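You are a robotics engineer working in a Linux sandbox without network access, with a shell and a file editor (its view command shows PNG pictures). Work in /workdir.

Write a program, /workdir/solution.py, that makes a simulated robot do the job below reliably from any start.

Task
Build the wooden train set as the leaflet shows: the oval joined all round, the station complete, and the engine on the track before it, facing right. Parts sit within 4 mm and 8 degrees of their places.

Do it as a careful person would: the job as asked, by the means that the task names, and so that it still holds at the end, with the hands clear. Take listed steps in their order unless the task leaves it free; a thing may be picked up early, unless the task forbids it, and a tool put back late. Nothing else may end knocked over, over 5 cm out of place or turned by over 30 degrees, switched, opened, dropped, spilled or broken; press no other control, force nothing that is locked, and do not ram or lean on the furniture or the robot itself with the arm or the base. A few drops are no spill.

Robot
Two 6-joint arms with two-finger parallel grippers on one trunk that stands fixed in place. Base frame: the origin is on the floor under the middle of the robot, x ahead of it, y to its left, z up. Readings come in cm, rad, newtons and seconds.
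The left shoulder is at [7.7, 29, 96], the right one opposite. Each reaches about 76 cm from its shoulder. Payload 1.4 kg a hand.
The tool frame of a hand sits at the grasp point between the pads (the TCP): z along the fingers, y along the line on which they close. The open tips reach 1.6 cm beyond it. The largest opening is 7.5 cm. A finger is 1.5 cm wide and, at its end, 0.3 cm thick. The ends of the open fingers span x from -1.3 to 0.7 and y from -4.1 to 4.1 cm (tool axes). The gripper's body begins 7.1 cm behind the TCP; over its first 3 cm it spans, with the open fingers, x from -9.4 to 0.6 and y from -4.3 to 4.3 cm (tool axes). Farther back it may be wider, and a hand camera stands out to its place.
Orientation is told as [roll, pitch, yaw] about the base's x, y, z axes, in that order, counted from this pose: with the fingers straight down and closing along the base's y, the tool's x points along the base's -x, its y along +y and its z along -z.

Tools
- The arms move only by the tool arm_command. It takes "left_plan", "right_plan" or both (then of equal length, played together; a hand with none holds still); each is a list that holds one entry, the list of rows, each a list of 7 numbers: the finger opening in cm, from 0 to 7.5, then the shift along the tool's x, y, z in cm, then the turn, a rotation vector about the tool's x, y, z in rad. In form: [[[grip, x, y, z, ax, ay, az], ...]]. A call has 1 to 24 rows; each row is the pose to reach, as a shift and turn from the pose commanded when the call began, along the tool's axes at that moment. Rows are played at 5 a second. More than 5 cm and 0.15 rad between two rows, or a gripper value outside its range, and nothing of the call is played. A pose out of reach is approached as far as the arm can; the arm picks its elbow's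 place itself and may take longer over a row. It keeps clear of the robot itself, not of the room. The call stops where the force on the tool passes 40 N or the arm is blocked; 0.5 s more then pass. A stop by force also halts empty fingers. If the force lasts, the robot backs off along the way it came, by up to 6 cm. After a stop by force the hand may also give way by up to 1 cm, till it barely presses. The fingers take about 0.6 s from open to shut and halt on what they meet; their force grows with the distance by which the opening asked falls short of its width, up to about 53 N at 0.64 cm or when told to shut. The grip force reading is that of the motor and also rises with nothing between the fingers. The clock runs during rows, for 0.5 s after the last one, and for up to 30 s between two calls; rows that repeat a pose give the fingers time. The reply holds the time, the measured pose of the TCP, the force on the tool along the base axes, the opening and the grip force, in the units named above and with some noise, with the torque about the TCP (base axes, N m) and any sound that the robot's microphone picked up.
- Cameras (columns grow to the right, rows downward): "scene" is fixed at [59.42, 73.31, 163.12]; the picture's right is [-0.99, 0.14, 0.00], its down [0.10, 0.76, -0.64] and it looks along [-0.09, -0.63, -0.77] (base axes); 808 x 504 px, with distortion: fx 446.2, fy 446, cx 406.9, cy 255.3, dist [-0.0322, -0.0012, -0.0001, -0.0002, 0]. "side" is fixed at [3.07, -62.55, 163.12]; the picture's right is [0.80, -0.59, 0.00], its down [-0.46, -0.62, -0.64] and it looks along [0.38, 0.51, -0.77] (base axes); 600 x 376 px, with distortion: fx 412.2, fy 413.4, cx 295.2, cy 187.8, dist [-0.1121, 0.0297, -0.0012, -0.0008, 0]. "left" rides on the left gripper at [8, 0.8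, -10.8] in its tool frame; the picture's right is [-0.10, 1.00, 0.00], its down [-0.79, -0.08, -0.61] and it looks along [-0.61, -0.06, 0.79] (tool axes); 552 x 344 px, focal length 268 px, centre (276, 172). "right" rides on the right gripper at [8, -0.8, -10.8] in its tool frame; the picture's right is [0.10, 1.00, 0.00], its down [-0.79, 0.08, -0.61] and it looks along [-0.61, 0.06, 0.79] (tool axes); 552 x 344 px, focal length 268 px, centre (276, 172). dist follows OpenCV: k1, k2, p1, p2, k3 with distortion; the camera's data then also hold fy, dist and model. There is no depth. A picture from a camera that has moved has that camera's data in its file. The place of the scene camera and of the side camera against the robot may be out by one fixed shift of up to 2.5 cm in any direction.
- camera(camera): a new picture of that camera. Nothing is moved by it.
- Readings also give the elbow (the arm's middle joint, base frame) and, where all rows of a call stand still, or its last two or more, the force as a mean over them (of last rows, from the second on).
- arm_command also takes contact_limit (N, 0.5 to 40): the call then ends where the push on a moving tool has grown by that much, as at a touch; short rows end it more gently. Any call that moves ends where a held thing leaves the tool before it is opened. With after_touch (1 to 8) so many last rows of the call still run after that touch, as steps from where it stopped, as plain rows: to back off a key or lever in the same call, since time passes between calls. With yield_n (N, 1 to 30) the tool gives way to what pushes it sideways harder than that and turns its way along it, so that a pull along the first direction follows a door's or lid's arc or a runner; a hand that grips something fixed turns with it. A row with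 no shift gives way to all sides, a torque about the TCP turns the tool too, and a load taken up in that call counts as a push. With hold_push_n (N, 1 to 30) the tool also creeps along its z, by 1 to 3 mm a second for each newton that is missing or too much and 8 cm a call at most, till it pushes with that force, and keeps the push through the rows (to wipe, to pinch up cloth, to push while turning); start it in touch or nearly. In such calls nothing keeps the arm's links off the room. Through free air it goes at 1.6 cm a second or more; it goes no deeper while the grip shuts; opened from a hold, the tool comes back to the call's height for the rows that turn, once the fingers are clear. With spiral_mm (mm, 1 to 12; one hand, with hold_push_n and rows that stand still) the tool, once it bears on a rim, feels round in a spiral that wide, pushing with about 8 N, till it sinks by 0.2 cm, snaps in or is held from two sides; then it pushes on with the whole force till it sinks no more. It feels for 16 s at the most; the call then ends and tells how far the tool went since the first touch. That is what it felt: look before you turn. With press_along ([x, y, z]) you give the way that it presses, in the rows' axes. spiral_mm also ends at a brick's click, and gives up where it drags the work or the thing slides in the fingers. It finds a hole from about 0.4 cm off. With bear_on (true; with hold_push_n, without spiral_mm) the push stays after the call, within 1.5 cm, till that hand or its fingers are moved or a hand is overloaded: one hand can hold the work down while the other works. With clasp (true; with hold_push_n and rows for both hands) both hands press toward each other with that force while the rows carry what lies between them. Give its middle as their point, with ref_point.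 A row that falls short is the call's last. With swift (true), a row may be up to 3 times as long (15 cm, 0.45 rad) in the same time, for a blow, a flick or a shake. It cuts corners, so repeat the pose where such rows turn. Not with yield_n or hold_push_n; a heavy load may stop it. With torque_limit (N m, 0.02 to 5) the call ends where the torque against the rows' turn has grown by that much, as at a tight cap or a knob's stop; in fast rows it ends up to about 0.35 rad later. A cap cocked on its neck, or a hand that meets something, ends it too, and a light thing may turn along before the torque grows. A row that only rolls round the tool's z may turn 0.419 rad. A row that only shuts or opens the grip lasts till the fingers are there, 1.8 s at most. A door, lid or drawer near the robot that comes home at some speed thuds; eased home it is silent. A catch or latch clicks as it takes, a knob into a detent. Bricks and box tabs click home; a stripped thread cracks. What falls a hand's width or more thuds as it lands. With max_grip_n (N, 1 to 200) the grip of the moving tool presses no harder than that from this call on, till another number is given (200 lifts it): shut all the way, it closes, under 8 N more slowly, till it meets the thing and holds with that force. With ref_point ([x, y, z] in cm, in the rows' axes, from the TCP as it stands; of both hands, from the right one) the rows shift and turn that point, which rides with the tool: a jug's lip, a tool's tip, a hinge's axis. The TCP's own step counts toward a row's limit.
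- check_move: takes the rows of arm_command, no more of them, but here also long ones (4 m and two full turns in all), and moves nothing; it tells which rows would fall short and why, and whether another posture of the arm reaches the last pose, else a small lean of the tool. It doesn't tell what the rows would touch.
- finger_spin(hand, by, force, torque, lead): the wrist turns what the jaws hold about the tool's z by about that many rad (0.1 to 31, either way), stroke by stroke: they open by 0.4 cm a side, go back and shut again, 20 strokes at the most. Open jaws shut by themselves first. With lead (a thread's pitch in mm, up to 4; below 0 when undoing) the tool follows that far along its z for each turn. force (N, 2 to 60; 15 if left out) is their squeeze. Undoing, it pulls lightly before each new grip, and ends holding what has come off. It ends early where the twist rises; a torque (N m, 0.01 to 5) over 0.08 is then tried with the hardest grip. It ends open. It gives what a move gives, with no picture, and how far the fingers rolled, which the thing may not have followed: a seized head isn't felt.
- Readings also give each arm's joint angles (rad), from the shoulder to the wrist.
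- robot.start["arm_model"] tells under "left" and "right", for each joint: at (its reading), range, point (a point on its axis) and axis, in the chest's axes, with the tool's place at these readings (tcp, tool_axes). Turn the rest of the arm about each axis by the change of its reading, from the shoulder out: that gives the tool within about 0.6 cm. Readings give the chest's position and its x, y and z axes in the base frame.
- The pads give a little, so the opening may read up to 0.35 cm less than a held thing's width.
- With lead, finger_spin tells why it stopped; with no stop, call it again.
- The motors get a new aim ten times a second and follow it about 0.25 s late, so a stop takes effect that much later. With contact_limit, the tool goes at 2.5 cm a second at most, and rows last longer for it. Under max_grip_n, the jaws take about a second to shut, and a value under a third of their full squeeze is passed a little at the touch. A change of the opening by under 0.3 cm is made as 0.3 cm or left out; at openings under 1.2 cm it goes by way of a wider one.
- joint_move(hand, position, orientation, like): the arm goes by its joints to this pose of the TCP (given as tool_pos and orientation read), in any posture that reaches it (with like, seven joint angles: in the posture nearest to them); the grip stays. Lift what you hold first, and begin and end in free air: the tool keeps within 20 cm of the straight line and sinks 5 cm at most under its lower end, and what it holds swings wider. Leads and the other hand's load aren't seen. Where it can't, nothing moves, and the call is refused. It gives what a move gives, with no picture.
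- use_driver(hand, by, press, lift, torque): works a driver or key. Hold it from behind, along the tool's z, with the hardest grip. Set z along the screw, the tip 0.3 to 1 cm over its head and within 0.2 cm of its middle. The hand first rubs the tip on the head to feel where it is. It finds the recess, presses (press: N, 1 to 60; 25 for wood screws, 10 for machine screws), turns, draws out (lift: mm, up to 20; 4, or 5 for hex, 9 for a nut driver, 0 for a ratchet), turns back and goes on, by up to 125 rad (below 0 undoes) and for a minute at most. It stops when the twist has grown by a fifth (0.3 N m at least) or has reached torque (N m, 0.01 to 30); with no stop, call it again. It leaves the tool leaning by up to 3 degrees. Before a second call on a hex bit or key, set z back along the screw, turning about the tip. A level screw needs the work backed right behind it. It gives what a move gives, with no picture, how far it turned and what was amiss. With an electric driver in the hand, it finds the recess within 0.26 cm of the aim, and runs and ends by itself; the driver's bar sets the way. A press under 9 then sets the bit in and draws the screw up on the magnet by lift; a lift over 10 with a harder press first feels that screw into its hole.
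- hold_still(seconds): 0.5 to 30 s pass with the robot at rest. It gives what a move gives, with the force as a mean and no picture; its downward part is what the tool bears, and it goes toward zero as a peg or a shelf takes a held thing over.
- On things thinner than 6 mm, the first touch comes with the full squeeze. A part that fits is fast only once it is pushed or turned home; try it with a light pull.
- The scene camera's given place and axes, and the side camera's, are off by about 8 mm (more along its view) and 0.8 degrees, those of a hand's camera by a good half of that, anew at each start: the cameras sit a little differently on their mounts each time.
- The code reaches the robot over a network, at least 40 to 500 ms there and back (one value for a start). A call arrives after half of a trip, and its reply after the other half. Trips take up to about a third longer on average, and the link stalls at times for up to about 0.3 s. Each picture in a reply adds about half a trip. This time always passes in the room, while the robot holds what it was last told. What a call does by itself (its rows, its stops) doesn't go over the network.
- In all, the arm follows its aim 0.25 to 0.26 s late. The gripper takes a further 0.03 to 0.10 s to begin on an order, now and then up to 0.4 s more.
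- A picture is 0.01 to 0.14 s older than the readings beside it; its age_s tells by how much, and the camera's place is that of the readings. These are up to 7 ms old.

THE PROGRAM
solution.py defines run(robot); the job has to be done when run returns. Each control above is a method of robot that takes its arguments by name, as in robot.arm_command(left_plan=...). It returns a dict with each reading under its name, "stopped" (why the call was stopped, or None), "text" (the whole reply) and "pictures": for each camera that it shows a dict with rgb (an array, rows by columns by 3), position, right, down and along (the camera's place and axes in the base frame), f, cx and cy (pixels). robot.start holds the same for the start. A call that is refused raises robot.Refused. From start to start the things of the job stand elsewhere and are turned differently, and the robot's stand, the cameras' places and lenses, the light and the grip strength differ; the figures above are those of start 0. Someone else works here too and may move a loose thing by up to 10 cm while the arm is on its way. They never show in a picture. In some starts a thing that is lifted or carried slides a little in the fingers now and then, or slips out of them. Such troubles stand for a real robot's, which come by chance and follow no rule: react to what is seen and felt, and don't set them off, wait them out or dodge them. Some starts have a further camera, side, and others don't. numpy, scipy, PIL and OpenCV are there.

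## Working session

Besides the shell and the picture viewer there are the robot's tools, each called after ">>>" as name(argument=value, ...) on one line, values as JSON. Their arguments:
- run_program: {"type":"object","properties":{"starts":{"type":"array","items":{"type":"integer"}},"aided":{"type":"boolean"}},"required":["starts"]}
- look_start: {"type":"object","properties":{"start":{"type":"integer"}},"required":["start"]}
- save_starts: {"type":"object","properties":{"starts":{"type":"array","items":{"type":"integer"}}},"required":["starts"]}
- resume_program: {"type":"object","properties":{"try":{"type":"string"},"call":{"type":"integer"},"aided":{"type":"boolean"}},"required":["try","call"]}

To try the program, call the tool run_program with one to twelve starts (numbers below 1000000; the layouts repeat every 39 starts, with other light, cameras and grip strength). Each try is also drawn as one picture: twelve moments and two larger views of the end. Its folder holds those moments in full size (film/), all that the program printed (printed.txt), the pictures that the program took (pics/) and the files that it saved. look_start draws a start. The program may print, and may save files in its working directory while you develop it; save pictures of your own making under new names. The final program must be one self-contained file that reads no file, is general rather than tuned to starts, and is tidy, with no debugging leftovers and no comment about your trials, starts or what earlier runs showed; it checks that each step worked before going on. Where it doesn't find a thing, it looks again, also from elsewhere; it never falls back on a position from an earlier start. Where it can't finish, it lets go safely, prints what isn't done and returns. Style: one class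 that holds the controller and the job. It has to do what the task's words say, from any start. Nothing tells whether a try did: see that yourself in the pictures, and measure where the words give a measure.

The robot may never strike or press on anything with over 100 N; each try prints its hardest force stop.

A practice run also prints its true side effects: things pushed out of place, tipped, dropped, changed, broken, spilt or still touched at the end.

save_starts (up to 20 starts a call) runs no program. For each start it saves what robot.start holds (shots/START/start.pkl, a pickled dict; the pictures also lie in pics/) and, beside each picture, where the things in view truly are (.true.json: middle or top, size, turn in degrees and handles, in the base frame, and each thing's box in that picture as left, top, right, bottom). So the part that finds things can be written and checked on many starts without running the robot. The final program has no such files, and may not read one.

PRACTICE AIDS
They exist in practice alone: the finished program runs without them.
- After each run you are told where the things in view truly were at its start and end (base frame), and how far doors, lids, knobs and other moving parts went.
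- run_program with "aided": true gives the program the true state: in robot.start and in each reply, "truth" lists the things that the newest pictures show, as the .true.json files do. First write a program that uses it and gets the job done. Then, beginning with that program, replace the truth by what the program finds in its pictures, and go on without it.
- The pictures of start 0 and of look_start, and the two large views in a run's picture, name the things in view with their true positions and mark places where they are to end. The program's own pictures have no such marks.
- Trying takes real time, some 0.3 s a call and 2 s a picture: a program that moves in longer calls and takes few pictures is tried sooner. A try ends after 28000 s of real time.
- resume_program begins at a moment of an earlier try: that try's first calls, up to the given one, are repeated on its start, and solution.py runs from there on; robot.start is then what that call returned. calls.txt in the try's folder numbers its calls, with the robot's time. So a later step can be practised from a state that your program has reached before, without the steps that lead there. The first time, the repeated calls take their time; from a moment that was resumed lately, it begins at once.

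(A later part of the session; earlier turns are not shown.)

View /workdir/v/b.png

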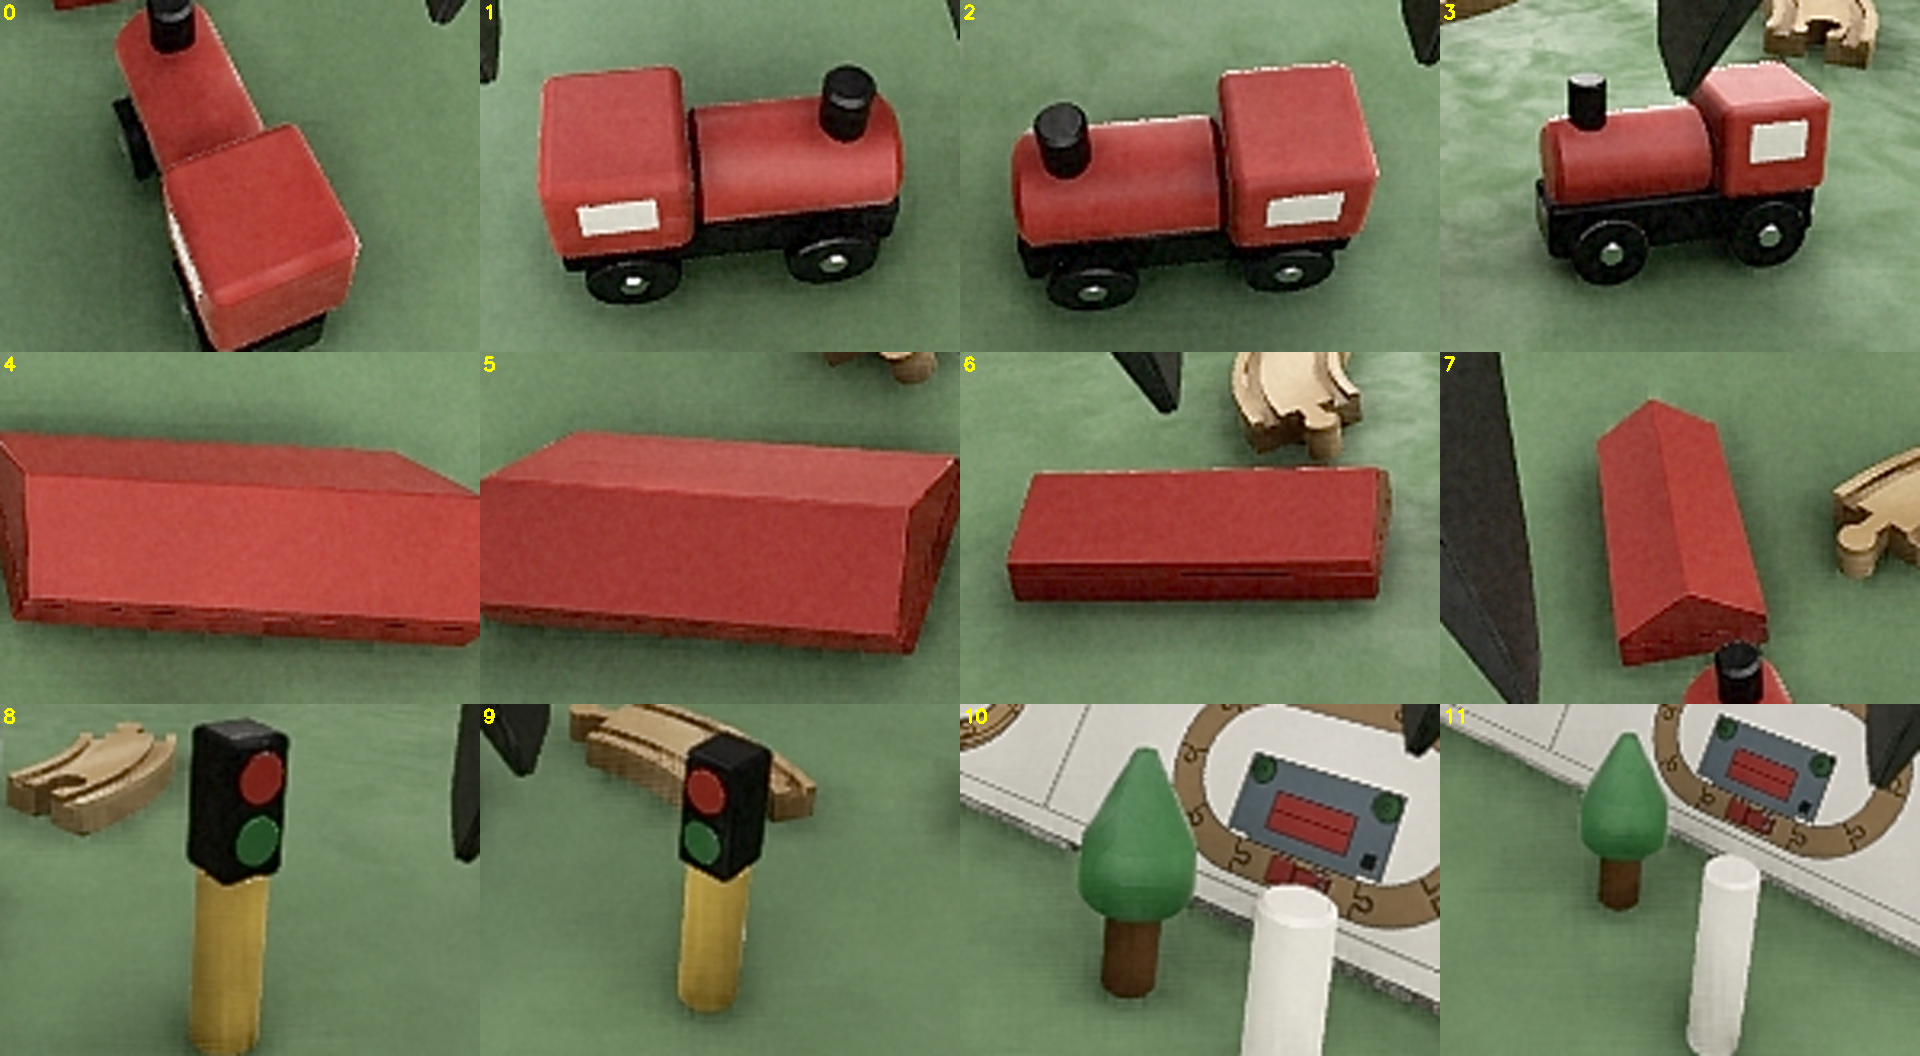

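```bash
cd /workdir && ls && wc -l src/*.py dev/*.py
```

```text
__pycache__
an1.py
an2.py
an3.py
an4.py
build.py
col.py
core.py
dev
dims.py
dv.py
fing.pkl
kin.py
kin2.py
mont.py
pics
rect.py
replay.py
runs
shape.py
shots
side.py
solution.py
src
start0
t1.py
t10.py
t11.py
t2.py
t3.py
t4.py
t5.py
t6.py
t7.py
t8.py
t9.py
tr.py
v
   89 src/10_head.py
   86 src/20_arm.py
  214 src/30_models.py
  285 src/40_vision.py
  373 src/50_class.py
   13 dev/rec.py
    4 dev/survey.py
 1064 total
```

```bash
cd /workdir && cat src/10_head.py src/20_arm.py src/30_models.py
```

```text
"""Builds the wooden train set as its leaflet shows it.

The hand cameras fit models of the parts to the edges in their pictures. One Kalman filter holds
the places of all parts together with the errors of both arms and camera mounts, so every picture
also calibrates the robot. Each part is steered into its seat by sight and checked afterwards.

Lengths are in cm, angles in rad. The world frame is the base frame with z = 0 on the table top.
Poses are 4 x 4 matrices. A twist is a turn about the origin of a pose and a shift, in world axes.
"""
from itertools import product
from types import SimpleNamespace as Record

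import cv2
import numpy as np
from scipy.linalg import block_diag
from scipy.spatial import ConvexHull
from scipy.spatial.transform import Rotation

PI = np.pi


# ------------------------------------------------------------------------------------------ poses

def turn(axis, angle):
    """The pose that is turned about axis 0, 1 or 2; an array of angles gives an array of poses."""
    angle = np.asarray(angle, float)
    i, j = (axis + 1) % 3, (axis + 2) % 3
    pose = np.tile(np.eye(4), angle.shape + (1, 1))
    pose[..., i, i] = pose[..., j, j] = np.cos(angle)
    pose[..., j, i] = np.sin(angle)
    pose[..., i, j] = -np.sin(angle)
    return pose


def shift(x=0.0, y=0.0, z=0.0):
    vector = np.stack(np.broadcast_arrays(x, y, z), -1)
    pose = np.tile(np.eye(4), vector.shape[:-1] + (1, 1))
    pose[..., :3, 3] = vector
    return pose


def flat(x, y, yaw):
    return shift(x, y) @ turn(2, yaw)


def yaw_of(pose):
    return np.arctan2(pose[..., 1, 0], pose[..., 0, 0])


def wrap(angle, period=2 * PI):
    return (angle + period / 2) % period - period / 2


def inverse(pose):
    return np.linalg.inv(pose)


def carry(pose, points):
    """Points given in the frame of a pose (or of each of many poses), in the frame outside."""
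    return np.asarray(points) @ np.swapaxes(pose[..., :3, :3], -1, -2) + pose[..., None, :3, 3]


def nudge(pose, twist):
    moved = pose.copy()
    moved[:3, :3] = Rotation.from_rotvec(twist[:3]).as_matrix() @ pose[:3, :3]
    moved[:3, 3] += twist[3:]
    return moved


def twist_to(goal, pose):
    spin = Rotation.from_matrix(goal[:3, :3] @ pose[:3, :3].T).as_rotvec()
    return np.r_[spin, goal[:3, 3] - pose[:3, 3]]


def twists_about(axes, pivots, origin):
    """The twists at an origin (as columns) of unit turns about axes through pivots."""
    return np.vstack([axes.T, np.cross(axes, origin - pivots).T])


def frame_twists(pose, origin):
    """The twists at an origin of unit turns about and shifts along the axes of a pose."""
    axes = pose[:3, :3]
    return np.hstack([twists_about(axes.T, pose[:3, 3], origin), np.vstack([0 * axes, axes])])


def variances(*sigmas):
    return np.diag(np.hstack(sigmas) ** 2)


# ------------------------------------------------------------------------------------------- arms

TABLE_HEIGHT = 74.0
SIDES = {"left": 1, "right": -1}
DOWN = np.diag([-1.0, 1.0, -1.0, 1.0])
SHOULDER = np.array([6.0, 30.0, 96.0 - TABLE_HEIGHT])
SHOULDER_OFFSET, UPPER_ARM, FOREARM, WRIST = 2.0, 26.4, (24.5, 6.0), 7.4
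HAND = (4.4, 16.63)
JOINT_LOW = np.array([-2.4, -1.45, 0.42, -1.48, 0.15, -2.0])
JOINT_HIGH = np.array([2.4, 1.95, 2.98, 1.48, 2.99, 2.0])
LINK_MASSES = np.array([1.5, 1.0, 0.45, 0.9])
DEAD_BAND = np.array([0.004, 0.009, 0.007, 0.006, 0.006, 0.005])
JOINT_PLAY = np.array([0.0022, 0.0008, 0.0008, 0.0008, 0.0015, 0.0015])
OFFSET_DRIFT = 0.0006
TIP, FULL_OPENING = 1.6, 7.5

# An arm's errors: offsets, sag per unit of load and present play of its joints; twists of its base
# and of its camera's mount.
OFFSETS, SAG, PLAY, BASE, MOUNT = (slice(6 * i, 6 * i + 6) for i in range(5))
ERROR_MEAN = np.r_[np.zeros(7), 0.0005, 0.0005, 0.01, 0.016, np.zeros(19)]
ERROR_SIGMA = np.r_[[0.025] * 6, 1e-6, 0.001, 0.0015, 0.006, 0.008, 1e-6, JOINT_PLAY,
                    0.012, 0.012, 0.005, 0.3, 0.3, 0.6, [0.007] * 3, 0.5, 0.5, 0.9]


def links(side, joints):
    """The frames after each joint and that of the tool, for one set of joint angles or many."""
    q = np.moveaxis(np.asarray(joints, float), -1, 0)
    frames = [shift(*SHOULDER * [1, side, 1]) @ turn(2, -side * q[0])]
    for step in (shift(SHOULDER_OFFSET) @ turn(1, q[1]),
                 shift(z=UPPER_ARM) @ turn(1, q[2] - PI / 2),
                 shift(FOREARM[0], 0, FOREARM[1]) @ turn(1, q[3] - PI / 2),
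                 shift(z=-WRIST) @ turn(0, side * (q[4] - PI / 2)),
                 turn(2, side * q[5]),
                 shift(-HAND[0], 0, -HAND[1]) @ DOWN):
        frames.append(frames[-1] @ step)
    return frames


def joint_axes(side, frames):
    """The axis of each joint and a point on it."""
    columns, signs = (2, 1, 1, 1, 0, 2), (-side, 1, 1, 1, side, side)
    axes = [sign * frame[:3, column] for frame, column, sign in zip(frames, columns, signs)]
    return np.array(axes), np.array([frame[:3, 3] for frame in frames[:6]])


def joint_loads(side, joints):
    """The torque of the arm's weight on each joint, in N m."""
    frames = links(side, joints)
    axes, pivots = joint_axes(side, frames)
    centres = np.array([pivots[1:3].mean(0), pivots[2:4].mean(0), pivots[4],
                        pivots[4] + 8 * frames[6][:3, 2]])
    weights = np.outer(LINK_MASSES, [0, 0, -0.0981])
    beyond = [np.array([1, 2, 3, 5]) >= joint for joint in range(6)]
    return np.array([np.cross(centres[borne] - pivot, weights[borne]).sum(0) @ axis
                     for axis, pivot, borne in zip(axes, pivots, beyond)])


def solve_joints(side, tool):
    """The joint angles, elbow up, for a pose of the tool or many; NaN where it is out of reach."""
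    wrist = carry(tool, [[-HAND[0], 0, -HAND[1]]])[..., 0, :] - SHOULDER * [1, side, 1]
    azimuth = np.arctan2(wrist[..., 1], wrist[..., 0])
    local = turn(2, -azimuth) @ tool @ DOWN
    pitch = np.arctan2(local[..., 0, 2], local[..., 2, 2])
    lean = -np.arcsin(np.clip(local[..., 1, 2], -1, 1))
    roll = np.arctan2(local[..., 1, 0], local[..., 1, 1])
    out = np.hypot(wrist[..., 0], wrist[..., 1]) - SHOULDER_OFFSET + WRIST * np.sin(pitch)
    up = wrist[..., 2] + WRIST * np.cos(pitch)
    forearm = np.hypot(*FOREARM)
    cosine = (out ** 2 + up ** 2 - UPPER_ARM ** 2 - forearm ** 2) / (2 * UPPER_ARM * forearm)
    bend = np.arccos(np.where(abs(cosine) <= 1, cosine, np.nan))
    shoulder = np.arctan2(out, up) - np.arctan2(forearm * np.sin(bend),
                                                UPPER_ARM + forearm * np.cos(bend))
    elbow = bend + np.arctan2(FOREARM[1], FOREARM[0])
    return np.stack([-side * azimuth, shoulder, elbow, wrap(pitch - shoulder - elbow + PI),
                     PI / 2 + side * lean, side * roll], -1)


def tool_at(side, joints):
    return links(side, joints)[6]


def joint_room(joints):
    """How far the joints are from the nearest of their limits; negative beyond one."""
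    return np.nan_to_num(np.minimum(joints - JOINT_LOW, JOINT_HIGH - joints).min(-1), nan=-1.0)


# ------------------------------------------------------------------------------ shapes of the parts

WOOD, BLUE, RED, WHITE, YELLOW, BLACK, LEAF, BARK, CLOTH = range(9)
# For each paint: a mix of red, green and blue that is higher on it than around it, its least value.
PAINT_MIX = np.array([[1, 0, 0], [0, 0, 1], [1, -1, 0], [0.5, 0, 0.5], [1, 0, -1],
                      [-0.2, -0.7, -0.1], [-1.7, 1.3, 0], [1.2, -1.2, 0]], np.float32)
PAINT_LEAST = np.array([95, 90, 25, 115, 50, -65, 18, 8])
CLOTH_COLOUR = np.array([90, 115, 78], np.float32)
SIGHT = 58.0

TRACK_TOP, TRACK_WIDTH, HALF_STRAIGHT, RADIUS, HALF_BEND = 1.2, 4.0, 7.2, 10.0, PI / 8
JOINT_CENTRE, PEG, NECK, SOCKET, SLOT, END_GAP = 1.15, 0.577, 0.32, 0.7, 0.42, 0.02
RAILS = ((-2.0, 1), (-1.6, -1), (-1.0, 1), (1.0, -1), (1.6, 1), (2.0, -1))
PLATFORM_TOP, PLATFORM, LEDGE = 1.8, (9.2, 2.6, 11.6), 6.5
HOLE, HOLE_DEPTH = 0.8, 1.2
POST_HOLES, TREE_HOLES, SIGNAL_HOLE = ((-3, 6), (3, 6)), ((-7.5, 10), (7.5, 10)), (7.5, 4)
RED_LAMP = np.array([0, -0.75, 6.15])
TILTS, ROUND = np.radians([0, 10, 20, 32, 44, 56, -15]), 12


def solid(paint, points):
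    """A convex body: its corners and the planes that bound it."""
    hull = ConvexHull(points)
    return Record(paint=paint, points=hull.points[hull.vertices],
                  planes=np.unique(hull.equations.round(5), axis=0))


def block(paint, xs, ys, zs, bevel=0.0):
    corners = np.array(list(product(xs, ys, zs)), float)
    inward = bevel * np.sign(corners.mean(0) - corners)
    return solid(paint, np.vstack([corners + inward * (1 - axis) for axis in np.eye(3)]))


def lathe(paint, profile, pose=np.eye(4)):
    """A body of revolution about the z axis of a pose, from pairs of radius and height."""
    angles = np.arange(20) * PI / 10
    return solid(paint, carry(pose, [(1.008 * radius * np.cos(a), 1.008 * radius * np.sin(a), z)
                                     for radius, z in profile for a in angles]))


def line(start, end):
    """Samples of an edge that has the face on its left: x, y and the outward normal."""
    start, span = np.array(start, float), np.subtract(end, start)
    length = np.linalg.norm(span)
    count = max(1, round(length / 0.22) - 1)
    points = start + np.outer(np.arange(1, count + 1) / (count + 1), span)
    return np.c_[points, np.tile([span[1] / length, -span[0] / length], (count, 1))]


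def arc(centre, radius, first, last):
    angles = np.linspace(first, last, round(abs(last - first) * radius / 0.22) + 1)[1:-1]
    radial = np.c_[np.cos(angles), np.sin(angles)]
    return np.c_[centre + radius * radial, np.sign(last - first) * radial]


def lay(samples, pose, height, paint, worth=1):
    """Edge samples in the plane z = height of a pose: point and outward normal, both in space,
    the paint of their face, and their worth in telling whether a model fits."""
    return np.c_[carry(pose, np.c_[samples[:, :2], np.full(len(samples), height)]),
                 samples[:, 2:] @ pose[:3, :2].T, np.tile([paint, worth], (len(samples), 1))]


def along_track(kind, distance):
    """The pose on the centre line of a piece of track at a distance from its middle."""
    if kind == "curve":
        return shift(y=RADIUS) @ turn(2, distance / RADIUS) @ shift(y=-RADIUS)
    return shift(distance)


def track_end(kind, sign):
    """The peg end (sign 1) or the socket end (sign -1) of a piece of track."""
    return along_track(kind, sign * (RADIUS * HALF_BEND if kind == "curve" else HALF_STRAIGHT))


def track_edges(kind):
    if kind == "curve":
        rails = [arc((0, RADIUS), RADIUS - y, -PI / 2 - way * HALF_BEND, -PI / 2 + way * HALF_BEND)
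                 for y, way in RAILS]
    else:
        rails = [line((-way * HALF_STRAIGHT, y), (way * HALF_STRAIGHT, y)) for y, way in RAILS]
    edges = [lay(np.vstack(rails), np.eye(4), TRACK_TOP, WOOD)]
    for sign, radius, half in ((1, PEG, NECK), (-1, SOCKET, SLOT)):
        spans = ((-2, -1.6), (-1, -half), (half, 1), (1.6, 2))
        faces = [line(*[(-sign * END_GAP, y) for y in span[::sign]]) for span in spans]
        sides = [line(*[(x, side * half) for x in (0, 0.6)[::-side * sign]]) for side in (-1, 1)]
        head = arc((JOINT_CENTRE, 0), radius, -2.5 * sign, 2.5 * sign)
        edges += [lay(np.vstack(faces + sides), track_end(kind, sign), TRACK_TOP, WOOD),
                  lay(head, track_end(kind, sign), TRACK_TOP, WOOD, len(edges[0]) / 40)]
    return np.vstack(edges)


def track_solids(kind):
    count = 3 if kind == "curve" else 1
    half = RADIUS * HALF_BEND if kind == "curve" else HALF_STRAIGHT
    section = list(product([0], (-2, 2), (0, TRACK_TOP)))
    cuts = carry(along_track(kind, np.linspace(-half, half, 2 * count + 1)), section)
    peg = carry(track_end(kind, 1), [(x, side * y, z) for x, y in ((0, NECK), (1.2, PEG), (1.7, 0.2))
                                     for side in (-1, 1) for z in (0, TRACK_TOP)])
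    bodies = [cuts[2 * i:2 * i + 3].reshape(-1, 3) for i in range(count)]
    return [solid(WOOD, points) for points in bodies + [peg]]


def platform_edges():
    half, front, back = PLATFORM
    corners = [(LEDGE, 2), (LEDGE, front), (half, front), (half, back), (-half, back),
               (-half, front), (-LEDGE, front), (-LEDGE, 2)]
    rims = [arc(hole, HOLE, 2 * PI, 0) for hole in POST_HOLES + TREE_HOLES + (SIGNAL_HOLE,)]
    sides = [line(*pair) for pair in zip(corners, corners[1:])]
    return lay(np.vstack(rims + sides), np.eye(4), PLATFORM_TOP, BLUE)


def dowel(paint, height):
    return lathe(paint, ((0.65, 0), (0.75, 0.1), (0.75, height - 0.1), (0.65, height)))


def engine_solids():
    wheels = [lathe(BLACK, ((1.0, -0.2), (1.0, 0.2)), shift(x, y, 1.0) @ turn(0, PI / 2))
              for x, y in product((-2.1, 2.1), (-1.3, 1.3))]
    boiler = ((1.0, -0.65), (1.15, -0.5), (1.15, 3.25), (1.0, 3.4))
    return wheels + [block(BLACK, (-3.6, 3.6), (-0.9, 0.9), (0.6, 2.1), 0.1),
                     block(RED, (-3.62, -0.87), (-1.4, 1.4), (2.1, 4.7), 0.19),
                     lathe(RED, boiler, shift(z=3.0) @ turn(1, PI / 2)),
                     lathe(BLACK, ((0.49, 4.1), (0.49, 5.22), (0.41, 5.3)), shift(2.3))]


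def grips(sites, sides, tilts=TILTS):
    """Poses of the tool in a part's frame, each with its cost. The fingertips stand at a site
    (a pose and its cost), come from one of so many sides, and tilt about the closing line."""
    poses = [site @ turn(2, 2 * PI * side / sides) @ shift(z=0.45 * abs(np.sin(tilt)))
             @ turn(1, -tilt) @ DOWN @ shift(0.1, 0, -TIP)
             for (site, _), side, tilt in product(sites, range(sides), tilts)]
    costs = [cost + 2.5 * abs(tilt) for (_, cost), _, tilt in product(sites, range(sides), tilts)]
    return np.array(poses), np.array(costs)


def track_grips(kind, distances):
    return grips([(along_track(kind, distance) @ shift(z=0.2), 0.15 * abs(distance))
                  for distance in distances], 2)


def model(solids, key, grasps=(None, None), width=0.0, count=1, folds=1, edges=None):
    """A kind of part: its bodies, the paint to look for, the grips on it and its width there, how
    many the set has, in how many turns it looks the same, and the edges of its top faces if these
    are to be fitted instead of its outline."""
    points = np.vstack([body.points for body in solids])
    return Record(solids=solids, key=key, grips=grasps[0], grip_costs=grasps[1], width=width,
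                  count=count, folds=folds, points=points,
                  centre=(points.min(0) + points.max(0)) / 2, edges=edges)


MODELS = {
    "station": model(
        track_solids("straight")
        + [block(BLUE, (-PLATFORM[0], PLATFORM[0]), PLATFORM[1:], (0, PLATFORM_TOP)),
           block(BLUE, (-LEDGE, LEDGE), (2, PLATFORM[1]), (0, PLATFORM_TOP))],
        BLUE, grips([(shift(0, 6, PLATFORM_TOP - 0.5) @ turn(2, PI / 2), 0)], 2, TILTS[:3]), 4.5,
        edges=np.vstack([track_edges("straight"), platform_edges()])),
    "curve": model(track_solids("curve"), WOOD, track_grips("curve", range(-2, 3)), 4.0, count=8,
                   edges=track_edges("curve")),
    "straight": model(track_solids("straight"), WOOD, track_grips("straight", range(-4, 5, 2)), 4.0,
                      edges=track_edges("straight")),
    "engine": model(engine_solids(), RED, grips([(shift(-2.2, 0, 2.9), 0)], 2), 2.8),
    "roof": model([solid(RED, [(x, side * y, z) for x, side in product((-4.8, 4.8), (-1, 1))
                               for y, z in ((2.1, 0), (2.1, 1.2), (0, 2.6))])],
                  RED, track_grips("roof", (-2, 0, 2)), 4.2, folds=2),
    "signal": model([dowel(YELLOW, 4.1), block(BLACK, (-0.75, 0.75), (-0.75, 0.75), (4, 7), 0.13)],
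                    YELLOW, grips([(shift(z=4.8), 0)], 4), 1.5),
    "post": model([dowel(WHITE, 6.0)], WHITE, grips([(shift(z=4.0), 0)], ROUND), 1.5, count=2,
                  folds=ROUND),
    "tree": model([dowel(BARK, 2.5),
                   lathe(LEAF, ((0.9, 2.4), (1.37, 2.6), (1.6, 3.3), (1.35, 4.2), (0.22, 6.6)))],
                  LEAF, grips([(shift(z=2.5), 0)], ROUND), 3.2, count=2, folds=ROUND),
}


# ------------------------------------------------------------------------------- shape of the hand

# Sections of a finger from its tip up: z in the tool's frame, x of its back edge, and how far its
# inner and outer faces lie beyond half the opening. All have the same front edge.
FINGER = np.array([(1.5, -0.46, 0, 0.27), (0.9, -1.07, 0, 0.46), (-0.9, -2.67, 0.06, 0.76),
                   (-2.6, -4.42, 0.22, 1.46), (-4.6, -6.2, 0.3, 2.31), (-5.6, -7.2, 0.3, 2.7)])
FINGER_FRONT, CAMERA = 0.52, (8.0, 0.0, -10.8)


def finger_corners(section, opening, side):
    z, back, inner, outer = section
    return [(x, side * (opening / 2 + y), z) for x, y in
            ((back, inner), (FINGER_FRONT, inner), (FINGER_FRONT, outer), (back, inner + 0.2))]


def finger_solids(opening):
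    return [solid(BLACK, finger_corners(low, opening, side) + finger_corners(high, opening, side))
            for side in (-1, 1) for low, high in zip(FINGER, FINGER[1:])]


def palm_solid(opening):
    half = max(4.3, opening / 2 + 2.8)
    return block(BLACK, (-9.4, 1.0), (-half, half), (-8.5, -6.2))


def hand_points(opening):
    """Points all over the lower side of a hand, its camera and its wrist."""
    heights = np.r_[np.arange(TIP, -1, -0.4), np.arange(-1.3, -5.6, -0.8)]
    sections = np.c_[heights, np.array([np.interp(-heights, -FINGER[:, 0], column)
                                        for column in FINGER.T[1:]]).T]
    corners = np.array([finger_corners(section, opening, side)
                        for section in sections for side in (-1, 1)])
    half = max(4.3, opening / 2 + 3.0)
    palm = [(x, y, min(-5.6, x + 2.0)) for x in np.linspace(-9.6, 1, 9)
            for y in np.linspace(-half, half, 10)]
    camera = CAMERA + np.array(list(product((-1.6, 0, 1.6), (-2.2, 0, 2.2), (-1.6, 1.6))))
    wrist = list(product((-10.5, 2), (-6, 6), (-13, -20, -28)))
    return np.vstack([corners[:, [0, 1, 2]].reshape(-1, 3), corners.mean(1), palm, camera, wrist])
```

```bash
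cd /workdir && cat src/40_vision.py
```

```text
# --------------------------------------------------------------------------------------- pictures

GUESS_SPREAD = variances(0.05, 0.05, 0.15, 1.0, 1.0, 0.5)


def cloth_colour(rgb):
    """The usual colour of the table's green cloth in a picture, or None if it shows too little."""
    pixels = cv2.blur(rgb, (5, 5))[::3, ::3].reshape(-1, 3).astype(np.float32)
    green = (pixels[:, 1] > 1.1 * pixels[:, [0, 2]].max(1)) & (pixels[:, 1] > 25)
    return np.median(pixels[green], 0) if green.mean() > 0.1 else None


def paint_labels(colour):
    """The paint of each pixel of a picture that is balanced on the cloth; -1 for none."""
    red, green, blue = cv2.split(colour + 6)
    warm, cold = np.log(red / green), np.log(blue / green)
    rules = {
        RED: (warm > 0.55) & (cold > -0.25) & (red > 60),
        YELLOW: (warm > 0) & (warm < 0.5) & (cold < -0.74) & (red > 90),
        WOOD: (warm > 0.02) & (warm < 0.55) & (cold < -0.22) & (red > 50),
        BLUE: (cold > 0.05) & (warm < -0.02) & (green > 65),
        WHITE: (abs(warm - 0.04) < 0.16) & (cold > -0.2) & (green > 120),
        LEAF: (warm < -0.46) & (green > 45),
        CLOTH: (warm < -0.1) & (cold < -0.18) & (green > 30),
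        BLACK: green < 70,
    }
    return np.select(list(rules.values()), list(rules), -1).astype(np.int8)


def project(view, points):
    local = (points - view.pose[:3, 3]) @ view.pose[:3, :3]
    return view.focal * local[..., :2] / np.maximum(local[..., 2:], 0.5) + view.centre


def rays(view, pixels):
    """Directions through pixels, scaled to a depth of 1."""
    local = np.c_[(np.atleast_2d(pixels) - view.centre) / view.focal, np.ones(np.size(pixels) // 2)]
    return local @ view.pose[:3, :3].T


def depth(view, points):
    return (points - view.pose[:3, 3]) @ view.pose[:3, 2]


def at_height(view, pixel, height):
    """Where the ray through a pixel comes down to a height."""
    ray, eye = rays(view, pixel)[0], view.pose[:3, 3]
    return eye + ray * (height - eye[2]) / min(ray[2], -0.05)


def lookup(image, pixels, outside):
    """The values of an image at pixels."""
    column, row = np.moveaxis(np.rint(pixels).astype(int), -1, 0)
    inside = (column > 1) & (row > 1) & (column < image.shape[1] - 2) & (row < image.shape[0] - 2)
    return np.where(inside, image[row * inside, column * inside], outside)


def entry_depths(view, solids, pose, pixels):
    """For each pixel and each solid, the depth at which the ray enters it, or infinity."""
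    planes = np.vstack([body.planes for body in solids])
    starts = np.cumsum([0] + [len(body.planes) for body in solids[:-1]])
    eye = carry(inverse(pose), [view.pose[:3, 3]])[0]
    rate = rays(view, pixels) @ pose[:3, :3] @ planes[:, :3].T
    crossing = -(planes[:, :3] @ eye + planes[:, 3]) / np.where(rate == 0, 1e-9, rate)
    enter = np.maximum.reduceat(np.where(rate < 0, crossing, -np.inf), starts, 1)
    leave = np.minimum.reduceat(np.where(rate >= 0, crossing, np.inf), starts, 1)
    return np.where((enter < leave) & (enter > 0), enter, np.inf)


def fill(canvas, pixels, value):
    hull = cv2.convexHull(np.rint(np.clip(pixels, -3000, 3000) * 8).astype(np.int32))
    cv2.fillConvexPoly(canvas, hull, value, shift=3)


def grow(mask, pixels):
    return cv2.dilate(mask.astype(np.uint8), np.ones((2 * pixels + 1,) * 2, np.uint8)) > 0


def cover(view, solids, pose):
    """The mask of the pixels that solids cover."""
    canvas = np.zeros(view.labels.shape, np.uint8)
    for body in solids:
        fill(canvas, project(view, carry(pose, body.points)), 1)
    return canvas > 0


def outline(view, solids, pose):
    """The edges that solids show where their outlines part one paint from another."""
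    found = []
    for index, body in enumerate(solids):
        points = carry(pose, body.points)
        pixels = project(view, points)
        ring = cv2.convexHull(pixels.astype(np.float32), returnPoints=False).ravel()
        ring = np.r_[ring, ring[0]]
        spans = np.diff(pixels[ring], axis=0)
        lengths = np.linalg.norm(spans, axis=1) + 1e-9
        ends = np.cumsum(lengths)
        marks = np.arange(1.0, ends[-1], max(2.0, ends[-1] / 140))
        side = np.searchsorted(ends, marks)
        rest = ((ends[side] - marks) / lengths[side])[:, None]
        found.append(np.c_[rest * points[ring[side]] + (1 - rest) * points[ring[side + 1]],
                           spans[side][:, ::-1] * [1, -1] / lengths[side, None],
                           np.full(len(side), index)])
    found = np.vstack(found)
    points, normals, owners = found[:, :3], found[:, 3:5], found[:, 5].astype(int)
    paints = np.array([body.paint for body in solids])
    if len(solids) > 1:
        pixels, others = project(view, points), owners[:, None] != np.arange(len(solids))
        before = entry_depths(view, solids, pose, pixels) < depth(view, points)[:, None] - 0.04
        beside = np.isfinite(entry_depths(view, solids, pose, pixels + 1.5 * normals))
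        keep = ~(others & (before | beside & (paints == paints[owners, None]))).any(1)
        points, normals, owners = points[keep], normals[keep], owners[keep]
    return points, normals, paints[owners], np.ones(len(points))


def model_edges(view, shape, pose):
    """Points on the edges that a model shows: with normals in the picture, paints and worth."""
    if shape.edges is None:
        return outline(view, shape.solids, pose)
    edges = shape.edges[::1 + int(depth(view, pose[:3, 3]) > 28)]
    points = carry(pose, edges[:, :3])
    tangents = np.cross([0, 0, 1], edges[:, 3:6]) @ pose[:3, :3].T
    pixels = project(view, points)
    normals = (project(view, points + 0.01 * tangents) - pixels)[:, ::-1] * [-1, 1]
    normals /= np.linalg.norm(normals, axis=1, keepdims=True) + 1e-12
    keep = entry_depths(view, shape.solids[-2:], pose, pixels).min(1) > depth(view, points) - 0.25
    return points[keep], normals[keep], edges[keep, 6].astype(int), edges[keep, 7]


def in_sight(view, points, others):
    """Which points are in the picture and not behind the gripper or others (solids and pose)."""
    pixels, depths = project(view, points), depth(view, points)
    seen = ~lookup(view.hidden, pixels, True) & (depths > 3)
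    for solids, pose in others:
        if seen.any():
            seen[seen] = entry_depths(view, solids, pose, pixels[seen]).min(1) > depths[seen] - 0.25
    return seen


def find_edges(view, pixels, normals, paints, reach):
    """Along each normal, how far off the paint ends in the picture; NaN where it does not."""
    steps = np.arange(-np.ceil(reach) - 3, np.ceil(reach) + 3.1, 0.5)
    grid = (pixels[:, None] + steps[:, None] * normals[:, None]).astype(np.float32)
    aside = (0.8 * normals[:, None, ::-1] * [1, -1]).astype(np.float32)
    colours = sum(cv2.remap(view.colour, grid + k * aside, None, cv2.INTER_LINEAR,
                            borderMode=cv2.BORDER_REPLICATE) for k in (-1, 0, 1)) / 3
    level = np.einsum("nsc,nc->ns", colours, PAINT_MIX[paints])
    slope = level[:, 2:-4] - level[:, 4:-2]
    before, here, after = slope[:, :-2], slope[:, 1:-1], slope[:, 2:]
    offsets = steps[4:-4]
    peaks = ((here >= before) & (here > after) & (here > 4.5) & (abs(offsets) <= reach)
             & (level[:, 1:-7] > PAINT_LEAST[paints, None]))
    merit = np.where(peaks, np.sqrt(abs(here)) * np.exp(-0.7 * (offsets / reach) ** 2), 0)
    best = np.arange(len(pixels)), merit.argmax(1)
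    bend = np.minimum(before[best] - 2 * here[best] + after[best], -1e-6)
    fine = offsets[best[1]] + 0.25 * (before[best] - after[best]) / bend
    return np.where(merit[best] > 0, fine, np.nan)


def edge_motion(view, points, normals, origin):
    """How far edges move along their normals in the picture for unit twists at an origin."""
    pull = np.c_[normals * view.focal, -((project(view, points) - view.centre) * normals).sum(1)]
    pull = pull @ view.pose[:3, :3].T / depth(view, points)[:, None]
    return np.c_[np.cross(points - origin, pull), pull]


def fit_model(view, shape, expected, spread, others=(), start=None, reach=4.0):
    """Lays a model on the edges in a picture, given its expected pose and that twist's covariance.

    Gives the pose, what the edges alone say about it (information and pull, for twists from the
    expected pose), the share of the edges in sight and the share of those that were found."""
    pose = expected if start is None else start
    prior = np.linalg.inv(block_diag(spread, 0.2 ** 2))
    swell = 0.0
    for reach in np.maximum(reach * np.array([1, 0.8, 0.55, 0.35, 0.2]), 1.6):
        points, normals, paints, worth = model_edges(view, shape, pose)
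        seen = in_sight(view, points, others)
        if seen.sum() < 12:
            return None
        sight, worth = worth[seen].sum() / worth.sum(), worth[seen]
        points, normals, paints = points[seen], normals[seen], paints[seen]
        offsets = find_edges(view, project(view, points), normals, paints, reach)
        found = np.isfinite(offsets)
        if found.sum() < 8:
            return Record(pose=pose, sight=sight, quality=0.0, matches=0, surprise=0.0)
        motion = np.c_[edge_motion(view, points, normals, pose[:3, 3]), np.ones(len(points))][found]
        here = np.r_[twist_to(pose, expected), 0]
        wanted = offsets[found] + motion @ here
        twist = np.r_[here[:6], swell]
        for scale in np.maximum(reach * np.array([0.5, 0.3, 0.2, 0.15]), 0.3):
            weights = 1 / (1 + ((wanted - motion @ twist) / scale) ** 2) ** 2 / 0.45 ** 2
            information = motion.T @ (weights[:, None] * motion)
            pull = motion.T @ (weights * wanted)
            twist = np.linalg.solve(information + prior, pull)
        pose, swell = nudge(expected, twist[:6]), twist[6]
    matches = worth[found][abs(wanted - motion @ twist) < 0.7]
    share = information[:6, 6] / (information[6, 6] + prior[6, 6])
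    return Record(pose=pose, information=information[:6, :6] - np.outer(share, information[6, :6]),
                  pull=pull[:6] - share * pull[6], sight=sight, matches=len(matches),
                  quality=matches.sum() / worth.sum(),
                  surprise=twist[:6] @ prior[:6, :6] @ twist[:6])


def match_template(view, shape, pose, mask, reach):
    """Slides the key paint of a model over a mask of that paint, by up to reach pixels.

    Gives how well they overlap at best and the pose, at the same height, for that place."""
    bodies = sorted(shape.solids, key=lambda body: -depth(view, carry(pose, body.points)).mean())
    corners = project(view, carry(pose, shape.points))
    low = np.floor(corners.min(0)).astype(int) - 4
    size = np.ceil(corners.max(0)).astype(int) + 5 - low
    if size.max() > 500:
        return 0.0, pose
    canvas = np.zeros(size[::-1], np.uint8)
    for body in bodies:
        fill(canvas, project(view, carry(pose, body.points)) - low, int(body.paint == shape.key))
    window = np.array([[1, 0, reach - low[0]], [0, 1, reach - low[1]]], np.float32)
    painted, clear = (cv2.warpAffine(image.astype(np.uint8), window, tuple(size + 2 * reach),
                                     flags=cv2.INTER_NEAREST) for image in (mask, ~view.hidden))
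    common, around, visible = (
        cv2.matchTemplate(image, template.astype(np.uint8), cv2.TM_CCORR)
        for image, template in ((painted, canvas), (painted, grow(canvas, 3)), (clear, canvas)))
    overlap = common / (0.85 * visible + 0.15 * canvas.sum() + around - common + 1)
    row, column = np.unravel_index(overlap.argmax(), overlap.shape)
    centre = carry(pose, [shape.centre])[0]
    moved = at_height(view, project(view, centre) + [column - reach, row - reach], centre[2])
    return overlap.max(), shift(*moved - centre) @ pose



def blobs(mask, ground, unknown):
    """The connected patches of a mask that have cloth round a good part of their border."""
    count, index, boxes, centres = cv2.connectedComponentsWithStats(mask.astype(np.uint8))
    for label in range(1, count):
        left, top, width, height, area = boxes[label]
        if area >= 25:
            window = np.s_[max(top - 6, 0):top + height + 6, max(left - 6, 0):left + width + 6]
            patch = index[window] == label
            border = grow(patch, 5) & ~grow(patch, 2) & ~unknown[window]
            if ground[window][border].sum() > 0.3 * border.sum():
                yield Record(centre=centres[label], area=area, size=max(width, height))


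def overlap_in_picture(a, b):
    return (a.min(0) < b.max(0)).all() and (b.min(0) < a.max(0)).all()


def guess_poses(view, shape, mask, blob):
    """The few poses on the table in which a model best covers a patch of its paint."""
    place = at_height(view, blob.centre, shape.centre[2])
    size = np.ptp(shape.points, axis=0).max() * view.focal / depth(view, place)
    if (np.linalg.norm(place - view.pose[:3, 3]) > SIGHT or not 0.3 * size < blob.size < 2.5 * size
            or blob.area < 0.04 * size ** 2):
        return []
    yaws = np.arange(0, 2 * PI / shape.folds if shape.folds < ROUND else 0.1, PI / 12)
    guesses = [match_template(view, shape, flat(*place[:2], yaw) @ shift(*-shape.centre[:2]), mask,
                              int(0.4 * size) + 4) for yaw in yaws]
    overlaps = np.array([overlap for overlap, _ in guesses])
    peaks = (overlaps >= np.roll(overlaps, 1)) & (overlaps >= np.roll(overlaps, -1)) & (overlaps > 0.45)
    return [guesses[index][1] for index in np.argsort(-overlaps) if peaks[index]][:3]


# --------------------------------------------------------------------- charts of the table from above

CELL, CORNER, GRID = 0.25, np.array([-10.0, -90.0]), (480, 720)


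def cells(points):
    """The rows and columns of the chart under points."""
    index = np.rint((points[..., :2] - CORNER) / CELL).astype(int)
    return index[..., 0].clip(0, GRID[0] - 1), index[..., 1].clip(0, GRID[1] - 1)


def seen_from_above(view, mask):
    """A mask of a picture, laid on the table."""
    to_world = np.array([[0, CELL, CORNER[0]], [CELL, 0, CORNER[1]], [0, 0, 0]])
    to_world[:, 2] -= view.pose[:3, 3]
    lens = np.array([[view.focal, 0, view.centre[0]], [0, view.focal, view.centre[1]], [0, 0, 1]])
    chart = cv2.warpPerspective(mask.astype(np.uint8), lens @ view.pose[:3, :3].T @ to_world,
                                GRID[::-1], flags=cv2.INTER_NEAREST | cv2.WARP_INVERSE_MAP)
    near = np.zeros(GRID, np.uint8)
    ahead = view.pose[:3, 3] + 20 * view.pose[:3, 2]
    cv2.circle(near, tuple(map(int, cells(ahead)[::-1])), int(52 / CELL), 1, -1)
    return (chart & near) > 0
```

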